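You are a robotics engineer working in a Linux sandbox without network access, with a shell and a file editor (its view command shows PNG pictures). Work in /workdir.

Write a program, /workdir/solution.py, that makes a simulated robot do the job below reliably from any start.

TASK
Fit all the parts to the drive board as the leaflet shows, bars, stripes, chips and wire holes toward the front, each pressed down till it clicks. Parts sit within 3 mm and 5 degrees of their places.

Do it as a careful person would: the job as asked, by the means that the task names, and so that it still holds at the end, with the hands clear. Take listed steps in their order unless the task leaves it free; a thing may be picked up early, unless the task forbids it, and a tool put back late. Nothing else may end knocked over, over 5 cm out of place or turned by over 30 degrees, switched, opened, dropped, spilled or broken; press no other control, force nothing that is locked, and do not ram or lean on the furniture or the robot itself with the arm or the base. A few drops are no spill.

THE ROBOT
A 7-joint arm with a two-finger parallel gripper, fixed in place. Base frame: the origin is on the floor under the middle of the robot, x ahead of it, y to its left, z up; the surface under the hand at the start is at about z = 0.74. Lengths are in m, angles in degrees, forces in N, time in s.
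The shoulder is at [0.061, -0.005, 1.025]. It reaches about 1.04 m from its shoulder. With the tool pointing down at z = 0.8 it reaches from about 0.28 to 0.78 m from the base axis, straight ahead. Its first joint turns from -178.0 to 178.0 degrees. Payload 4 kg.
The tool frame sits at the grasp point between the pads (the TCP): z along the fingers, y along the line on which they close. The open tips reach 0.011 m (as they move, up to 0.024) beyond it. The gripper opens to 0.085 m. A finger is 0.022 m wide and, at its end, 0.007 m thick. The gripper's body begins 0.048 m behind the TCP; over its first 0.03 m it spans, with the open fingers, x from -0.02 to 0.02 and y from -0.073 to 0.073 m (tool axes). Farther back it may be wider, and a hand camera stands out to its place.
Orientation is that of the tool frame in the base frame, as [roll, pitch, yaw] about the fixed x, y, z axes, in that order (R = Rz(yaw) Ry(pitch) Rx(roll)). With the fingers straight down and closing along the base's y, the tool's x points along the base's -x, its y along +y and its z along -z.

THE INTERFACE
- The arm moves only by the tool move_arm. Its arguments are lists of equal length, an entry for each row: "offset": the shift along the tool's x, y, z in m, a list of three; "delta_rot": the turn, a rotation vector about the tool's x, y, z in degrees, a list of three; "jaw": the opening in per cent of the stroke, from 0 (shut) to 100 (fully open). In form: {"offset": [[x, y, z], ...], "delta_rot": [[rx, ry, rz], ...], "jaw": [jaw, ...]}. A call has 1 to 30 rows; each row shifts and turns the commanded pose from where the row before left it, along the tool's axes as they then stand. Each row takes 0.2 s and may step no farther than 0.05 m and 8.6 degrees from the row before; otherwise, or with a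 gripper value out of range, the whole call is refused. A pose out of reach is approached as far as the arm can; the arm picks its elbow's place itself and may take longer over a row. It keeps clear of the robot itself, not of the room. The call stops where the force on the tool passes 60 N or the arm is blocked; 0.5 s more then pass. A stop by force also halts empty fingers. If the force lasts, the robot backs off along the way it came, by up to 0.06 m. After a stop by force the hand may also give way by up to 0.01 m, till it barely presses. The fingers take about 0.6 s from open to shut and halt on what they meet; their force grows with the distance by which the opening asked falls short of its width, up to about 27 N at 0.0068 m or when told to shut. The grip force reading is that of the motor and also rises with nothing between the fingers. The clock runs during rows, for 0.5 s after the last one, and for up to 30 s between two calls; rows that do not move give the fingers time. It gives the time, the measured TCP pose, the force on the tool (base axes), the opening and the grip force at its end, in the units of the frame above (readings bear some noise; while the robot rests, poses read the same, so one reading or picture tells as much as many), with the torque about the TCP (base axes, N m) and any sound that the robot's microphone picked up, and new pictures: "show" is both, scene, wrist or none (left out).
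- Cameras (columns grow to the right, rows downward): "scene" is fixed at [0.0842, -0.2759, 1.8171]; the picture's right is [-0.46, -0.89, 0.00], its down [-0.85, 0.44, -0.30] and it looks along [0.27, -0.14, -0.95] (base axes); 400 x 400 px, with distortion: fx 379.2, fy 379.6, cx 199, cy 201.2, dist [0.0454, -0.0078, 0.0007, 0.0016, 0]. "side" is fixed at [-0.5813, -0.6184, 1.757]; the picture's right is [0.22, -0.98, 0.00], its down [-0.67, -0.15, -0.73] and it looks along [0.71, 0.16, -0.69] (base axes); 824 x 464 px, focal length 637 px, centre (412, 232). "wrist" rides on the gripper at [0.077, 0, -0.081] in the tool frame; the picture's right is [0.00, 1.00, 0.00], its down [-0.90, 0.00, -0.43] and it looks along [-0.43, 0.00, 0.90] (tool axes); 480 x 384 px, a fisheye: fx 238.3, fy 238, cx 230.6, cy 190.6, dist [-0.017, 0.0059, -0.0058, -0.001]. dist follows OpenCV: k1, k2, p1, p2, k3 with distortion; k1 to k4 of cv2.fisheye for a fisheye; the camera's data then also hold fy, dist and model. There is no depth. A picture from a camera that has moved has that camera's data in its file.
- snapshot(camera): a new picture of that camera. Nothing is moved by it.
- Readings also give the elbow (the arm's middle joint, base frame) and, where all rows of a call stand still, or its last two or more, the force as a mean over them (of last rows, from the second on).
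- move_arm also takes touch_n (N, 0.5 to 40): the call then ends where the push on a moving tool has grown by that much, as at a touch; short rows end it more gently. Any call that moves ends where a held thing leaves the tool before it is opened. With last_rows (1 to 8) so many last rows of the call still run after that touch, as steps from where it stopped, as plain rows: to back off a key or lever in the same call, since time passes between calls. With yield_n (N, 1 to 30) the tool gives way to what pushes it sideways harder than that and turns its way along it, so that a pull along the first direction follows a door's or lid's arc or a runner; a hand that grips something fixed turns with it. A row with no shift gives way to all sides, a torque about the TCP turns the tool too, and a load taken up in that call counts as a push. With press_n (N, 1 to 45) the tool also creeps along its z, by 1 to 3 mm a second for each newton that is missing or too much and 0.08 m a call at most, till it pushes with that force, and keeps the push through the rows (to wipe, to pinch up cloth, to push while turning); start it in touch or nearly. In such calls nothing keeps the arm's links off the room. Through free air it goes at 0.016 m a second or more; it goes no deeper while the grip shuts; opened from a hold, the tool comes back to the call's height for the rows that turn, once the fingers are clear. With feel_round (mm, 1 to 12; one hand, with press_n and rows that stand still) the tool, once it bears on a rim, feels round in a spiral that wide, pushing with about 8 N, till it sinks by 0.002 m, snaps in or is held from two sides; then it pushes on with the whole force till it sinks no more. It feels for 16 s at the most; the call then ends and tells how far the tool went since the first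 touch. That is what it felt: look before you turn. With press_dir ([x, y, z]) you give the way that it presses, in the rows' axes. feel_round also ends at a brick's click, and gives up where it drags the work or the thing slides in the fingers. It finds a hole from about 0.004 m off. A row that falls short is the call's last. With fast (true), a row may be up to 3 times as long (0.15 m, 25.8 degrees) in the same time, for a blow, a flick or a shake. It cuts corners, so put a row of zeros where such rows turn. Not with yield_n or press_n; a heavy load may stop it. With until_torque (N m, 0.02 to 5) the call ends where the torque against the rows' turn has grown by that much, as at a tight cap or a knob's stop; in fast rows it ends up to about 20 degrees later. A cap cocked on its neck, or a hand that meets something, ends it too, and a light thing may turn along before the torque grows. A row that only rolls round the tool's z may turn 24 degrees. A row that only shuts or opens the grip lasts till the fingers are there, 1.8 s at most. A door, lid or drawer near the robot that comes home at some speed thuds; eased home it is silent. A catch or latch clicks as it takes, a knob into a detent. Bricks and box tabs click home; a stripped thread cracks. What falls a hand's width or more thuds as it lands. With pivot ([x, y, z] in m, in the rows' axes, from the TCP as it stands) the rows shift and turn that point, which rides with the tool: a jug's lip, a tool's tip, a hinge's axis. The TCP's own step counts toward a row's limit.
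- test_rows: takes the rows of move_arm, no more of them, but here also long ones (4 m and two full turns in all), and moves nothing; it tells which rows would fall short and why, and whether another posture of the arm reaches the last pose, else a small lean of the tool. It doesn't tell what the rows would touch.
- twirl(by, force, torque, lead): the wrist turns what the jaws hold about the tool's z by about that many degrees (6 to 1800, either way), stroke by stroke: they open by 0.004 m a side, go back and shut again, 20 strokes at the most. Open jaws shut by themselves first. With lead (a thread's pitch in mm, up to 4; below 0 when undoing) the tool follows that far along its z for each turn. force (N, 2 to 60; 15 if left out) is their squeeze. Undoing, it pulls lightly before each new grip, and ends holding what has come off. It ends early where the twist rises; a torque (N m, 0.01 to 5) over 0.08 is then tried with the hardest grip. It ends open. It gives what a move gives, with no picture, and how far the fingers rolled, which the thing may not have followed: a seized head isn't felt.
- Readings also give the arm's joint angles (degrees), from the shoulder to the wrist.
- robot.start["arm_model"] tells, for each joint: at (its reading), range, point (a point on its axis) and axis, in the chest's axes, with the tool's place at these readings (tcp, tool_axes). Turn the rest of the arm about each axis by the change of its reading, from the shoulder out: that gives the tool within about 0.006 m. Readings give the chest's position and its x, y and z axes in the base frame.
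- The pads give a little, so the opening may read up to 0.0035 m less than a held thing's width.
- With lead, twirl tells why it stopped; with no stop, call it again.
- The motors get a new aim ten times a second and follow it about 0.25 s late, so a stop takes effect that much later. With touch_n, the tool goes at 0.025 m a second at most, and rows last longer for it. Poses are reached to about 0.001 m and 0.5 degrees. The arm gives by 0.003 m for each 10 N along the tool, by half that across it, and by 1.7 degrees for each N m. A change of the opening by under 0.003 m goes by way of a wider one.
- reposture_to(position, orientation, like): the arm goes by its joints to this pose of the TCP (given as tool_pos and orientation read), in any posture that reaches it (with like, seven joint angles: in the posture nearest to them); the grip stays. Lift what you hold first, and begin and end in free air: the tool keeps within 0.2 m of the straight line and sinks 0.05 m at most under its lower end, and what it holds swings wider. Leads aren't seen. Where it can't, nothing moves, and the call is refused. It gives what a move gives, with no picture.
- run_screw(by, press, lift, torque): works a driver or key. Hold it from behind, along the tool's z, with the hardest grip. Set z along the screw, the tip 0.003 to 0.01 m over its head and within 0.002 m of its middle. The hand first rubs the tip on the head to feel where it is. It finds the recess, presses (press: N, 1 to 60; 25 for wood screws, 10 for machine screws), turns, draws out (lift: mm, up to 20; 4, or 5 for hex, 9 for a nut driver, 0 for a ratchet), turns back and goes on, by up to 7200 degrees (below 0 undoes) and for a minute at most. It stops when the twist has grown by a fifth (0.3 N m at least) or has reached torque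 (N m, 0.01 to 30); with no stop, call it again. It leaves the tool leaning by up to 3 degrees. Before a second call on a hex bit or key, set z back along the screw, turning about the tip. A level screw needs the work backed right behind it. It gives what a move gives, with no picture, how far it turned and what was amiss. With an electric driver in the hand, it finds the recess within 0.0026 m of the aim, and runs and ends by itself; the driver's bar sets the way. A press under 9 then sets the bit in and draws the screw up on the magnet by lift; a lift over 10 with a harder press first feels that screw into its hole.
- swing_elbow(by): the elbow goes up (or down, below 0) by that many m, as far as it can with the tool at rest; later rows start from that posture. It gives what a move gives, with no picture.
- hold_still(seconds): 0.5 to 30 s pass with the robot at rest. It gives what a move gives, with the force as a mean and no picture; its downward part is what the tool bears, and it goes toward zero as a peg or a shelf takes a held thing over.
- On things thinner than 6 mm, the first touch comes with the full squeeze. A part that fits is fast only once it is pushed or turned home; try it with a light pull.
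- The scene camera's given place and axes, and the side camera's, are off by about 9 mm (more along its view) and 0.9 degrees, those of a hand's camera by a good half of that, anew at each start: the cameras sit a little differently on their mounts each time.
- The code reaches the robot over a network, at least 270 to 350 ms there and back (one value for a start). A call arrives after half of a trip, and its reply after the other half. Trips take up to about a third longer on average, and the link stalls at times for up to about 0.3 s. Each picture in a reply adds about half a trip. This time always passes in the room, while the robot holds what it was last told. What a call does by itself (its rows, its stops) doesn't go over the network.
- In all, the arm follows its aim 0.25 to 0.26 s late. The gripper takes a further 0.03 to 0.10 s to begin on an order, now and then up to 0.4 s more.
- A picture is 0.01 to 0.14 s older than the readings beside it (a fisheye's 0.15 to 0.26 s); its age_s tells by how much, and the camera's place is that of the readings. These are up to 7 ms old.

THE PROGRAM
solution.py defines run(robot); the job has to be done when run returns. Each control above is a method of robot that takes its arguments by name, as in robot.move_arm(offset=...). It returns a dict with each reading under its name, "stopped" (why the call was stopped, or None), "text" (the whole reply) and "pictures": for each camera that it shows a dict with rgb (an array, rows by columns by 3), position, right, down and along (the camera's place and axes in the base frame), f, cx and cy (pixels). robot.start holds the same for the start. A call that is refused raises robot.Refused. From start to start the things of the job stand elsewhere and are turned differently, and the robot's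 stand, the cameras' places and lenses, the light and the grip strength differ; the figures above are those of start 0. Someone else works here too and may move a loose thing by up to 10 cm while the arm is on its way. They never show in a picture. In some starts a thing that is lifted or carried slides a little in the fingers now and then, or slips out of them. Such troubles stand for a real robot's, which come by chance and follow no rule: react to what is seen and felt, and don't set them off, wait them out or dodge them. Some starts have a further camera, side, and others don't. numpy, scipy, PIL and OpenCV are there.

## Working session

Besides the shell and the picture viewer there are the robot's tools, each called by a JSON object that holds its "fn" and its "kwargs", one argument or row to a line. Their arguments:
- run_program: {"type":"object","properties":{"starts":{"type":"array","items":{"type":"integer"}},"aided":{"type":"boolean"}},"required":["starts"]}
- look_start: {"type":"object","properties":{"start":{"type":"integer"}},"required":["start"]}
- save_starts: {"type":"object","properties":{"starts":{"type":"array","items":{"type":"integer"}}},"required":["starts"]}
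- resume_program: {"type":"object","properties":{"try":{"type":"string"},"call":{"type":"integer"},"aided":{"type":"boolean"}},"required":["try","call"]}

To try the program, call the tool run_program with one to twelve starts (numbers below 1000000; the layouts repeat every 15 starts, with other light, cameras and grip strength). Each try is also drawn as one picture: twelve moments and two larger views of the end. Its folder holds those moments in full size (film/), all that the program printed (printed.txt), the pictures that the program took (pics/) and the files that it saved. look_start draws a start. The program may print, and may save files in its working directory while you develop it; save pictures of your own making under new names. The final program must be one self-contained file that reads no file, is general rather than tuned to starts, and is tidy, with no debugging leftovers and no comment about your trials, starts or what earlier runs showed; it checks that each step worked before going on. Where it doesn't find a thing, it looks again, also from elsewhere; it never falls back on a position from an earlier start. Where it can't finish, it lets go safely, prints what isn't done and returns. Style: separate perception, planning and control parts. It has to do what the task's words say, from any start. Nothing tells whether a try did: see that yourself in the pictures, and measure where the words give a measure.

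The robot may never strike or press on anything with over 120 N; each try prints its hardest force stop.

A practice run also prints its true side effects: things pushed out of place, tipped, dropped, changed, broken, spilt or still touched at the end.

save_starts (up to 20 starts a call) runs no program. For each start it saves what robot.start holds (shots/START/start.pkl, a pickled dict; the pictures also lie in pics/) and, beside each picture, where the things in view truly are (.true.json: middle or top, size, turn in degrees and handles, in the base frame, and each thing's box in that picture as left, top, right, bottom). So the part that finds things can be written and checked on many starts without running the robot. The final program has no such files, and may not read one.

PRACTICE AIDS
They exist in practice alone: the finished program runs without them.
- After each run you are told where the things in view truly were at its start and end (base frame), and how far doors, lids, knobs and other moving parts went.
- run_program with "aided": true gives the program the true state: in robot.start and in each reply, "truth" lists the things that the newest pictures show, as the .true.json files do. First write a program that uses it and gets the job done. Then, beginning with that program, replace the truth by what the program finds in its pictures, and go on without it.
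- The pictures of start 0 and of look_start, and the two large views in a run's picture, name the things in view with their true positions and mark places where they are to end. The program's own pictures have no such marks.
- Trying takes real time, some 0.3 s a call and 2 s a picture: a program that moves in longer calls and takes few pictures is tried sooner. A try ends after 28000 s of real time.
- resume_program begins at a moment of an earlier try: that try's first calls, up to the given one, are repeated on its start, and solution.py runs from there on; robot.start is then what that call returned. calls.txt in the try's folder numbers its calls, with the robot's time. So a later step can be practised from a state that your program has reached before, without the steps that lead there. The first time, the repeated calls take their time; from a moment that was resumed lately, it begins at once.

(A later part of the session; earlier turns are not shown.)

View /workdir/v/a.png

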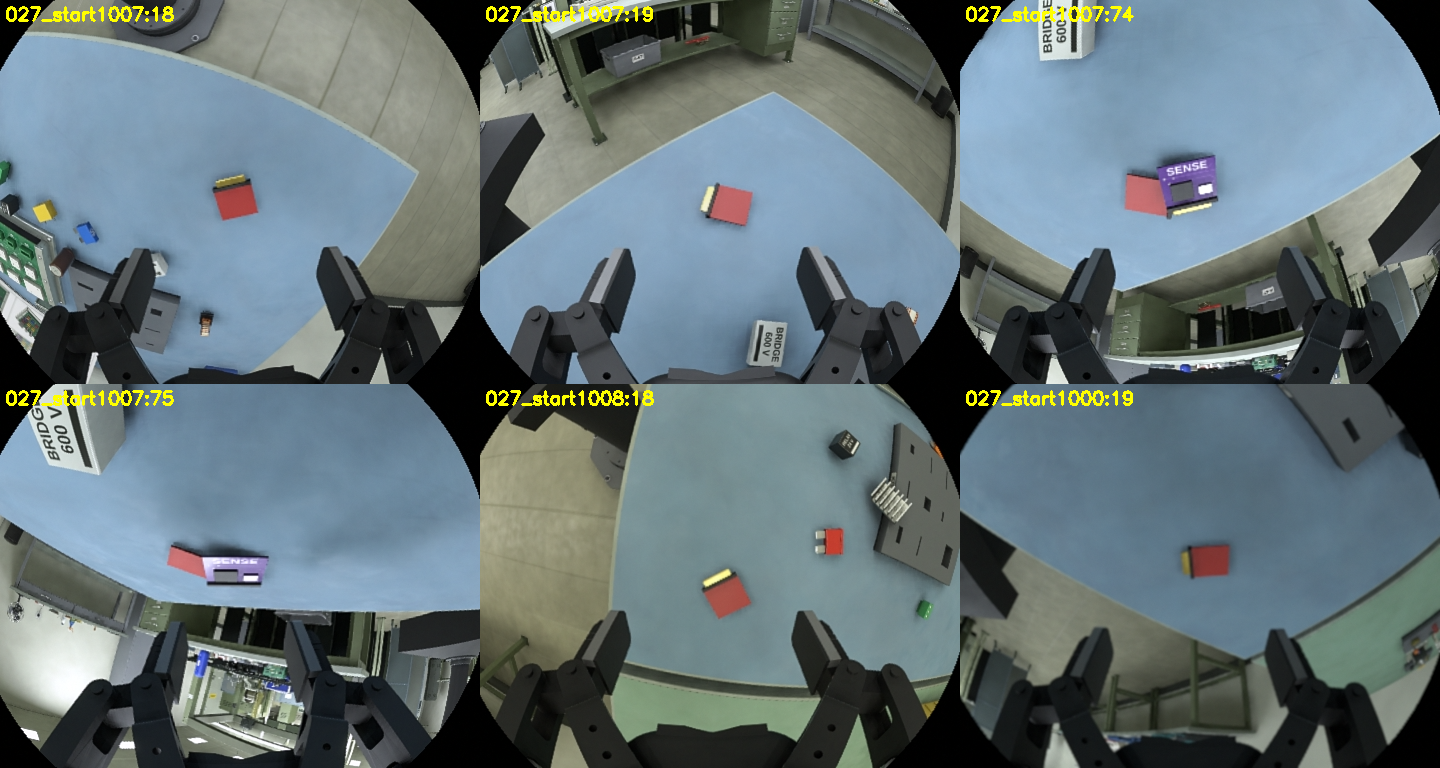

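```bash
cd /workdir; wc -l dev/src/*; cat dev/src/40_colour.py
```

```text
    21 dev/src/00_head.py
   243 dev/src/10_geometry.py
   233 dev/src/20_catalogue.py
   181 dev/src/30_views.py
   116 dev/src/35_board.py
   106 dev/src/40_colour.py
   118 dev/src/45_furniture.py
   445 dev/src/50_parts.py
    59 dev/src/55_scene.py
   110 dev/src/60_kinematics.py
   354 dev/src/70_grasps.py
    56 dev/src/75_routes.py
   159 dev/src/80_arm.py
   586 dev/src/85_job.py
  2787 total


# =============================================================================
# Perception: colours
# =============================================================================
# Pictures are balanced so that the bench has its listed colour. A paint is a
# colour in full light, the deepest usual shade, the share of glare, how much
# it mirrors the bench and the tolerance of its hue.

PAINTS = {
    "bench": ((101, 126, 135), 0.45, 0.02, 0.3, 0.022),
    "foam": ((86, 92, 89), 0.4, 0.02, 0.12, 0.022),
    "laminate": ((40, 97, 59), 0.6, 0.9, 0.1, 0.025),
    "metal": ((206, 216, 198), 0.3, 0.5, 0.1, 0.028),
    "white": ((209, 214, 191), 0.33, 0.1, 0.25, 0.022),
    "beige": ((193, 202, 185), 0.3, 0.2, 0.2, 0.022),
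    "black": ((52, 55, 50), 0.16, 0.2, 0.2, 0.026),
    "yellow": ((227, 203, 62), 0.23, 0.5, 0.1, 0.022),
    "red": ((180, 58, 44), 0.27, 0.5, 0.24, 0.025),
    "orange": ((207, 121, 42), 0.25, 0.5, 0.15, 0.025),
    "blue": ((53, 100, 170), 0.25, 0.55, 0.25, 0.022),
    "green": ((80, 151, 93), 0.24, 0.3, 0.12, 0.026),
    "navy": ((42, 72, 128), 0.35, 0.35, 0.12, 0.022),
    "brown": ((67, 50, 38), 0.25, 0.2, 0.38, 0.022),
    "maroon": ((98, 39, 32), 0.25, 0.5, 0.08, 0.04),
    "purple": ((71, 53, 95), 0.19, 0.5, 0.1, 0.022),
    "wire": ((123, 81, 37), 0.33, 0.9, 0.04, 0.07),
}
BLENDS = {"copper": {"wire": 0.9, "beige": 0.05, "black": 0.05}, "print": {"black": 0.6, "metal": 0.4},
          "label": {"white": 0.8, "print": 0.2}, "anything": {}, "clutter": {},
          "mirror": {"metal": 0.5, "bench": 0.15, "laminate": 0.1, "foam": 0.1, "black": 0.15},
          "ribs": {"mirror": 1}, "crest": {"mirror": 1}}
MATERIALS = [*PAINTS, *BLENDS]
NEUTRAL, BOUNCE, SUNNY, VIVID, GRAIN = (0.97, 1, 0.98), 0.35, 0.25, 0.11, 1.5
SURROUNDINGS = {"bench": 0.55, "foam": 0.2, "laminate": 0.25}
TONE_LOW, TONE_STEP, TONE_BINS = np.array([2.0, -1.6, -1.6]), np.array([0.08, 0.04, 0.04]), (52, 88, 80)


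def tone(rgb):
    """Brightness and two hue axes, all logarithmic."""
    level = np.log(np.maximum(rgb, 0) + 10)
    return np.stack([level.mean(-1), level[..., 0] - level[..., 1], level[..., 2] - level[..., 1]], -1)


def tone_bin(rgb):
    index = np.int32((tone(rgb) - TONE_LOW) / TONE_STEP)
    return np.ravel_multi_index(tuple(np.moveaxis(index, -1, 0)), TONE_BINS, mode="clip")


def paint_density(colour, shade, glare, mirror, tolerance, count=40000):
    """How a paint's tones spread with light and glare, with the surface nearby, and from camera to camera."""
    random = np.random.default_rng(0)
    sunny, glaring, dimming, shining, mirroring = random.random((5, count, 1))
    near = np.array([PAINTS[name][0] for name in random.choice(list(SURROUNDINGS), 100, p=list(SURROUNDINGS.values()))])
    near = np.resize(near, (count, 3))
    light = np.where(sunny < SUNNY, 0.75, shade) ** dimming
    sources = (light * colour * (near / near[:, 1:2]) ** (BOUNCE * (1 - light)),
               light * NEUTRAL * 25 * 8 ** shining * (glaring < glare), near * mirror * mirroring)
    rgb = sum(source ** 2.2 for source in sources) ** (1 / 2.2)
    grey = rgb.mean(1, keepdims=True)
    rgb = grey + (rgb - grey) * random.normal(1, VIVID, (count, 1)) + random.normal(0, GRAIN, (count, 3))
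    counts = np.float32(np.bincount(tone_bin(np.minimum(rgb, 270)), minlength=np.prod(TONE_BINS)).reshape(TONE_BINS))
    spread = np.array([0.1, tolerance, tolerance]) / TONE_STEP
    return sum(share / count * ndimage.gaussian_filter(counts, width * spread, truncate=3).ravel()
               for share, width in ((0.85, 1), (0.15, 3)))


@functools.lru_cache
def densities():
    """For each material and tone, how much likelier the tone is than on an unknown thing."""
    table = np.zeros((len(MATERIALS), np.prod(TONE_BINS)), np.float32)
    rows, painted = dict(zip(MATERIALS, table)), table[:len(PAINTS)]
    for name, paint in PAINTS.items():
        rows[name] += paint_density(*paint) * 20000
    for name, shares in BLENDS.items():
        rows[name] += sum(share * rows[other] for other, share in shares.items())
    rows["anything"] += painted[2:].mean(0) + 1
    rows["clutter"] += painted.max(0)
    return table


def first_hits(eye, rays, things):
    """For each ray, the distance to the bench or the nearest (shape, pose) and the material there."""
    depth = (BENCH - eye[2]) / np.minimum(rays[:, 2], -1e-3)
    material = np.full(len(rays), MATERIALS.index("bench"))
    for shape, pose in things:
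        centre = carry(pose, shape.middle) - eye
        near = np.flatnonzero(centre @ centre - np.maximum(rays @ centre, 0) ** 2 < shape.radius ** 2)
        if len(near):
            distance, solid = cast(shape.solids, carry(inverse(pose), eye), rays[near] @ pose[:3, :3])
            first = distance < depth[near]
            depth[near[first]] = distance[first]
            material[near[first]] = np.array([MATERIALS.index(each.material) for each in shape.solids])[solid[first]]
    return depth, material


def balance(view, board, things):
    """Scales the picture's colours so that the bare bench gets its listed colour."""
    points = carry(board, plane_grid(0.52, 0.3, 0.008).reshape(-1, 3))
    points = points[view.shows(points)]
    points = points[first_hits(view.eye, unit(points - view.eye), things)[1] == MATERIALS.index("bench")]
    if len(points) > 30:
        colours = view.sample(view.project(points)[None])[0]
        grey = colours.sum(1)
        usual = colours[(grey >= np.percentile(grey, 40)) & (grey <= np.percentile(grey, 80))]
        view.gain = PAINTS["bench"][0] / np.median(usual, 0)
```

```bash
cd /workdir; cat dev/src/20_catalogue.py
```

```text
# =============================================================================
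# Catalogue: the parts, the board, the leaflet's order and the hand
# =============================================================================
# A part's origin is the middle of its body's underside, its front is -y and
# its pins point along -z. The board's origin is on the bench under its middle.

BENCH = 0.74
FRONT = (0, -1, 0)
RIB_PITCH = 6.56


def on_top(x, y, level, material, at=(0, 0)):
    return box(x, y, (level - 0.05, level + 0.05), material, at, mark=Z)


def on_front(x, level, z, material, at=0):
    return box(x, (level - 0.05, level + 0.05), z, material, (at, 0), mark=-Y)


@dataclass(eq=False)
class Kind:
    """A kind of part.

    Its first solid is its body, which looks alike in so many turns about z. Its face is the side that shows
    which way it points, and that is beyond doubt from a certain lead in evidence on. A reversible part also
    clicks in the wrong way round.
    """
    name: str
    solids: list
    symmetric: bool = False
    alike: int = 2
    spacing: float = 1.5
    lid: str = None
    face: tuple = (0, 0, 1)
    lead: float = 300
    reversible: bool = False

    def __post_init__(self):
        self.shape = Shape(self.solids, self.spacing)
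        self.pin_length, self.height = -self.shape.low[2], self.shape.high[2]
        self.material = self.solids[0].material
        self.ribbed, self.thin = self.material == "ribs", np.ptp(self.solids[0].corners[:, 1]) < 2 * MM
        self.hub = self.shape.middle if self.ribbed else self.solids[0].centre

    def lies_flat(self, up):
        """Whether it is a thin card that, with this direction up, is on its face or its back."""
        return self.thin and abs(up[1]) > 0.97

    def twins(self, pose):
        """The poses in which the body fills the same room, or its ribs fall on each other."""
        yaws = np.arange(0, 180 if self.symmetric else 360, 360 / self.alike)
        rolls, shifts = ((0, 90, 180, 270), (0, -RIB_PITCH, RIB_PITCH)) if self.ribbed else ((0, 180), (0,))
        rotations = [turn(X, roll) @ turn(Z, yaw) for roll in rolls for yaw in yaws]
        return [pose @ frame(rotation, self.hub - rotation @ self.hub + shift * MM * X)
                for shift in shifts for rotation in rotations]

    def rests(self):
        """The ways in which it can rest on a level: the direction that is up, and the tilt that tips it."""
        hull = ConvexHull(self.shape.corners)
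        rests = []
        for plane in np.unique(hull.equations.round(5), axis=0):
            foot = self.shape.corners[np.abs(self.shape.corners @ plane[:3] + plane[3]) < 0.05 * MM]
            outline = ((foot - self.hub) @ aligning(plane[:3], Z).T)[:, :2] / MM
            inside = cv2.pointPolygonTest(cv2.convexHull(np.float32(outline)), (0, 0), True) * MM
            if inside > 0:
                rests.append((-unit(plane[:3]), heading((-(self.hub @ plane[:3] + plane[3]), inside))))
        return rests


ALONG_X, ALONG_Y, ROUND = (4, 0.8), (0.8, 4), (1.6, 1.6)
FILM_PINS = [((x, 0), ROUND) for x in (-12, 12)]
FUSE_PINS = [((x, 0), (8, 1)) for x in (-8, 8)]
RELAY_PINS = [((-6, -5.5), ALONG_X), ((6, -5.5), ALONG_X), ((-6, 5.5), ALONG_X), ((6, 5.5), ALONG_Y)]
INDUCTOR_PINS = [((x, y), ROUND) for x in (-11, 11) for y in (-6, 6)]
MODULE_PINS = [((x, y), ALONG_X if y < 0 else ALONG_Y) for x in (-12, 12) for y in (-6, 6)]
CAN_PINS = [((-5, 0), ALONG_Y), ((5, 0), ALONG_X)]
TRANSFORMER_PINS = [(at, ROUND) for at in ((-15, -12), (15, -12), (-9, 12), (9, 12))]


def pins(layout, length=7):
    return [box(*size, (-length, 0), "metal", at) for at, size in layout]


def fuse(colour):
    return Kind(f"{colour} fuse", [box(28.2, 8.2, (0, 22), colour), *pins(FUSE_PINS, 11)], symmetric=True)


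def connector(ways):
    solids = [box(7.62 * ways + 1.8, 15, (0, 16), "green"), box(7.62 * ways - 3, 6.8, (-8, 0), "green")]
    for x in 7.62 * (np.arange(ways) - (ways - 1) / 2):
        solids += [on_front(4.5, -7.5, (4, 9.8), "black", x), on_top(3, 3, 16, "white", (x, 0))]
    return Kind(f"{ways}-way connector", solids, face=FRONT, reversible=True)


def card(colour, material):
    solids = [box(40, 1.6, (3.5, 40), material), box(40, 7, (0, 3.5), "black"), box(36, 1.6, (-7, 0), "metal"),
              box((-14, 2), (-2.6, -0.8), (8.7, 24.5), "black"), box((5.6, 16.4), (-3.6, -0.8), (11.5, 16.5), "mirror")]
    return Kind(f"{colour} card", solids, face=FRONT, lead=700, reversible=True)


def round_capacitor():
    band = [(-5.3, -11.25), (-1.8, -12.3), (1.8, -12.3), (5.3, -11.25), (4, -8.9), (-4, -8.9)]
    stripe = Solid(band, 5, 40.2, "white")
    score = np.array([(-7.2, -0.55), (7.2, -0.55), (7.2, 0.55), (-7.2, 0.55)])
    cross = [Solid(score @ turn(Z, angle)[:2, :2], 40.3, 40.4, "black", mark=Z) for angle in (45, 135)]
    solids = [rod(12.3, (0, 40.1), "brown"), rod(9.7, (40.1, 40.3), "metal", mark=Z), stripe, *cross, *pins(CAN_PINS)]
    return Kind("round capacitor", solids, alike=36, lid="metal", face=FRONT)


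def heat_sink():
    fins = RIB_PITCH * np.arange(-3, 4)
    solids = [box(1.7, 29, (4, 23), "ribs", (x, 0)) for x in fins[1:-1]]
    solids += [box(1.7, 29, (-5, 23), "mirror", (x, 0)) for x in fins[::6]]
    solids += [box(37.6, 1.6, (-5, 0), "mirror", (0, y)) for y in (-13.7, 13.7)]
    solids += [box(37.6, 29, (0, 4), "mirror"), on_top(37.6, 28, 4, "ribs")]
    for x in fins:
        solids += [on_top(1.7, 29, 23, "crest", (x, 0)), on_front(1.7, -14.5, (4, 23), "crest", x),
                   box(1.7, (14.45, 14.55), (4, 23), "crest", (x, 0), mark=Y)]
    return Kind("heat sink", solids, symmetric=True, spacing=2.5, lead=6000)


FILM = Kind("film capacitor", [box(32, 15, (0, 24), "yellow"), *pins(FILM_PINS)], symmetric=True)
RELAY = Kind("relay", [box(22, 22, (0, 24), "black"), on_top(19, 19, 24, "print"),
                       on_top(18, 3, 24.05, "white", (0, -7.6)), *pins(RELAY_PINS)], alike=4)
INDUCTOR = Kind("ring inductor", [rod(14.2, 11, "copper", (17.3, 0), axis=1), box(32, 20, (0, 3), "black"),
                                  *pins(INDUCTOR_PINS)], symmetric=True)
MODULE = Kind("power module", [box(36, 24, (0, 18), "beige"), on_top(30, 3, 18, "black", (0, -8.5)),
                               *pins(MODULE_PINS)])
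CAN = round_capacitor()
TRANSFORMER = Kind("transformer", [box(43.4, 37.2, (0, 23.2), "navy"), box(31.7, 25.7, (23.2, 31.2), "navy"),
                                   on_top(31.7, 25.7, 31.2, "label"), on_top(26, 3, 31.25, "black", (0, -9)),
                                   *pins(TRANSFORMER_PINS)])


@dataclass(eq=False)
class Seat:
    """Where the leaflet puts a part, with the size and colour of the socket under it."""
    kind: Kind
    at: tuple
    socket: tuple = None
    material: str = "white"
    holes: list = ()

    @property
    def pose(self):
        return frame(None, np.multiply(self.at, MM))

    def solids(self):
        if self.socket is None:
            return []
        place, top = self.at[:2], self.at[2]
        holes = [on_top(*np.add(size, 1), top, "black", np.add(place, at)) for at, size in self.holes]
        return [box(*self.socket, (26.4, top), self.material, place), *holes]


LEAFLET_ORDER = [
    *[Seat(FILM, (x, 0, 33.8), (34.4, 17.4), "white", FILM_PINS) for x in (18, 62)],
    *[Seat(fuse(colour), (x, -54, 37.7), (33, 12.8), "black", FUSE_PINS)
      for colour, x in (("red", 18), ("blue", 60), ("orange", 102))],
    *[Seat(connector(ways), (x, -54, 34.7), (7.62 * ways + 3.4, 14.9), "green", [((0, 0), (7.62 * ways - 4.5, 6.6))])
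      for ways, x in ((3, -110), (2, -72), (4, -30))],
    *[Seat(RELAY, (x, -4, 33.8), (24.4, 24.4), "white", RELAY_PINS) for x in (-108, -68, -28)],
    Seat(card("red", "maroon"), (108, 12, 33.8), (41.6, 8.9), "black"),
    Seat(card("purple", "purple"), (108, -19, 33.8), (41.6, 8.9), "black"),
    Seat(INDUCTOR, (-44, 52, 33.8), (34.4, 22.4), "white", INDUCTOR_PINS),
    Seat(MODULE, (102, 55, 33.8), (36.4, 24.4), "white", MODULE_PINS),
    Seat(heat_sink(), (102, 55, 51.8)),
    *[Seat(CAN, (x, 52, 33.8), (26.4, 26.4), "white", CAN_PINS) for x in (5, 48)],
    Seat(TRANSFORMER, (-102, 50, 33.8), (44.4, 38.4), "white", TRANSFORMER_PINS),
]

BOARD = Shape([box(316, 190, (0, 8.2), "metal"), box(267, 160, (8.2, 26.4), "laminate"),
               box((133.4, 150), 161, (8.2, 27), "metal"), box((-150, -133.4), 161, (8.2, 27), "metal"),
               *[solid for seat in LEAFLET_ORDER for solid in seat.solids()]], spacing=2.5)

TRAY_TOP, POCKET_DEPTH = 18, 11
TRAY_POCKETS = {
    "left": [(-60, 62.3, 15.6, 5.4), (0, 62.3, 29.4, 17.4), (60, 62.3, 25.1, 15.1), (-60, 0, 27.4, 3.4),
             (0, 0, 39, 3.4), (60, 0, 17.4, 16.4), (-60, -62.1, 17.4, 16.4), (0, -62.1, 25.6, 3.2),
             (60, -62.1, 28.9, 8.4)],
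    "right": [(50.2, 58.5, 33.4, 27.4), (-60.5, 18, 39, 3.4), (0, 18.3, 15.6, 5.4), (-60, -27.8, 25.6, 3.2),
              (0, -27.8, 17.4, 16.4), (60, -27.8, 27.4, 3.4), (-60, -74, 13.7, 8.4), (0, -74, 25.6, 3.2),
              (60, -74, 21.4, 8.4)],
}
TRAYS = {side: Shape([box(179.6, 195.6, (0, TRAY_TOP), "foam"),
                      *[on_top(x, y, TRAY_TOP, "black", at) for *at, x, y in pockets]], spacing=3)
         for side, pockets in TRAY_POCKETS.items()}

LEAFLET = Shape([Solid([(0, 0), (200, 0), (146, 262)], -212, 212, "clutter", axis=0)], spacing=6)
UNCHARTED = Shape([box(1300, 840, (0, 60), "clutter"),
                   Solid([(150, 0), (420, 0), (420, 330), (320, 330)], -650, 650, "clutter", axis=0)])


STROKE = 0.085
WRIST = Shape([Solid([(-85, 39), (-130, 39), (-130, 110), (-96, 100), (-78, 78)], -22, 22, "black", axis=1),
               box((-70, 0), 90, (-190, -140), "white"), rod(48, (-360, -150), "white", sides=12)], spacing=20)


def finger_reach(opening):
    """How far the finger tips stand beyond the TCP."""
    return -0.033 + np.sqrt(0.0575 ** 2 - (opening / 2 - 0.0055) ** 2)


def link(start, end, thickness, width):
    """A bar of the hand between two points (y, z), as wide as given along x."""
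    along = unit(np.subtract(end, start)) * thickness / 2
    side = np.array([-along[1], along[0]])
    start, end = start - along, end + along
    return Solid([start - side, end - side, end + side, start + side], *span(width), "black", axis=0)


@functools.lru_cache(256)
def hand_shape(opening):
    """The gripper in the tool frame; the two pads come first."""
    half, tip = opening / 2 / MM, finger_reach(opening) / MM
    joint = np.array([half + 7.7, tip - 44.5])
    elbow = joint + (18, -6.5)
    swing = np.arctan2(joint[0] - 13.2, joint[1] + 77.5) - np.arctan2(37, 44) + np.arctan2(31.5, -4.1)
    crank = (30.6, -83.5) + 31.8 * np.array([np.sin(swing), np.cos(swing)])
    solids = [box(22, sorted((side * half, side * (half + 7.5))), (tip - 38, tip), "black") for side in (-1, 1)]
    rib = np.array([(7, -40), (15, -40), (12, -10), (7, -7.5)]) + (half, tip)
    root = np.array([13.2, -77.5])
    for mirror in ((-1, 1), (1, 1)):
        solids += [Solid((rib * mirror)[::mirror[0]], -7, 7, "black", axis=0),
                   link(joint * mirror, elbow * mirror, 12, 27),
                   link(root * mirror, joint * mirror, 12, 28),
                   link(root * mirror, (0.33 * root + 0.67 * joint) * mirror, 13, 39),
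                   link(crank * mirror, elbow * mirror, 13, 27)]
    solids += [box(64, 85, (-100, -59), "black"), rod(39, (-150, -70), "black", sides=12)]
    return Shape(solids)
```

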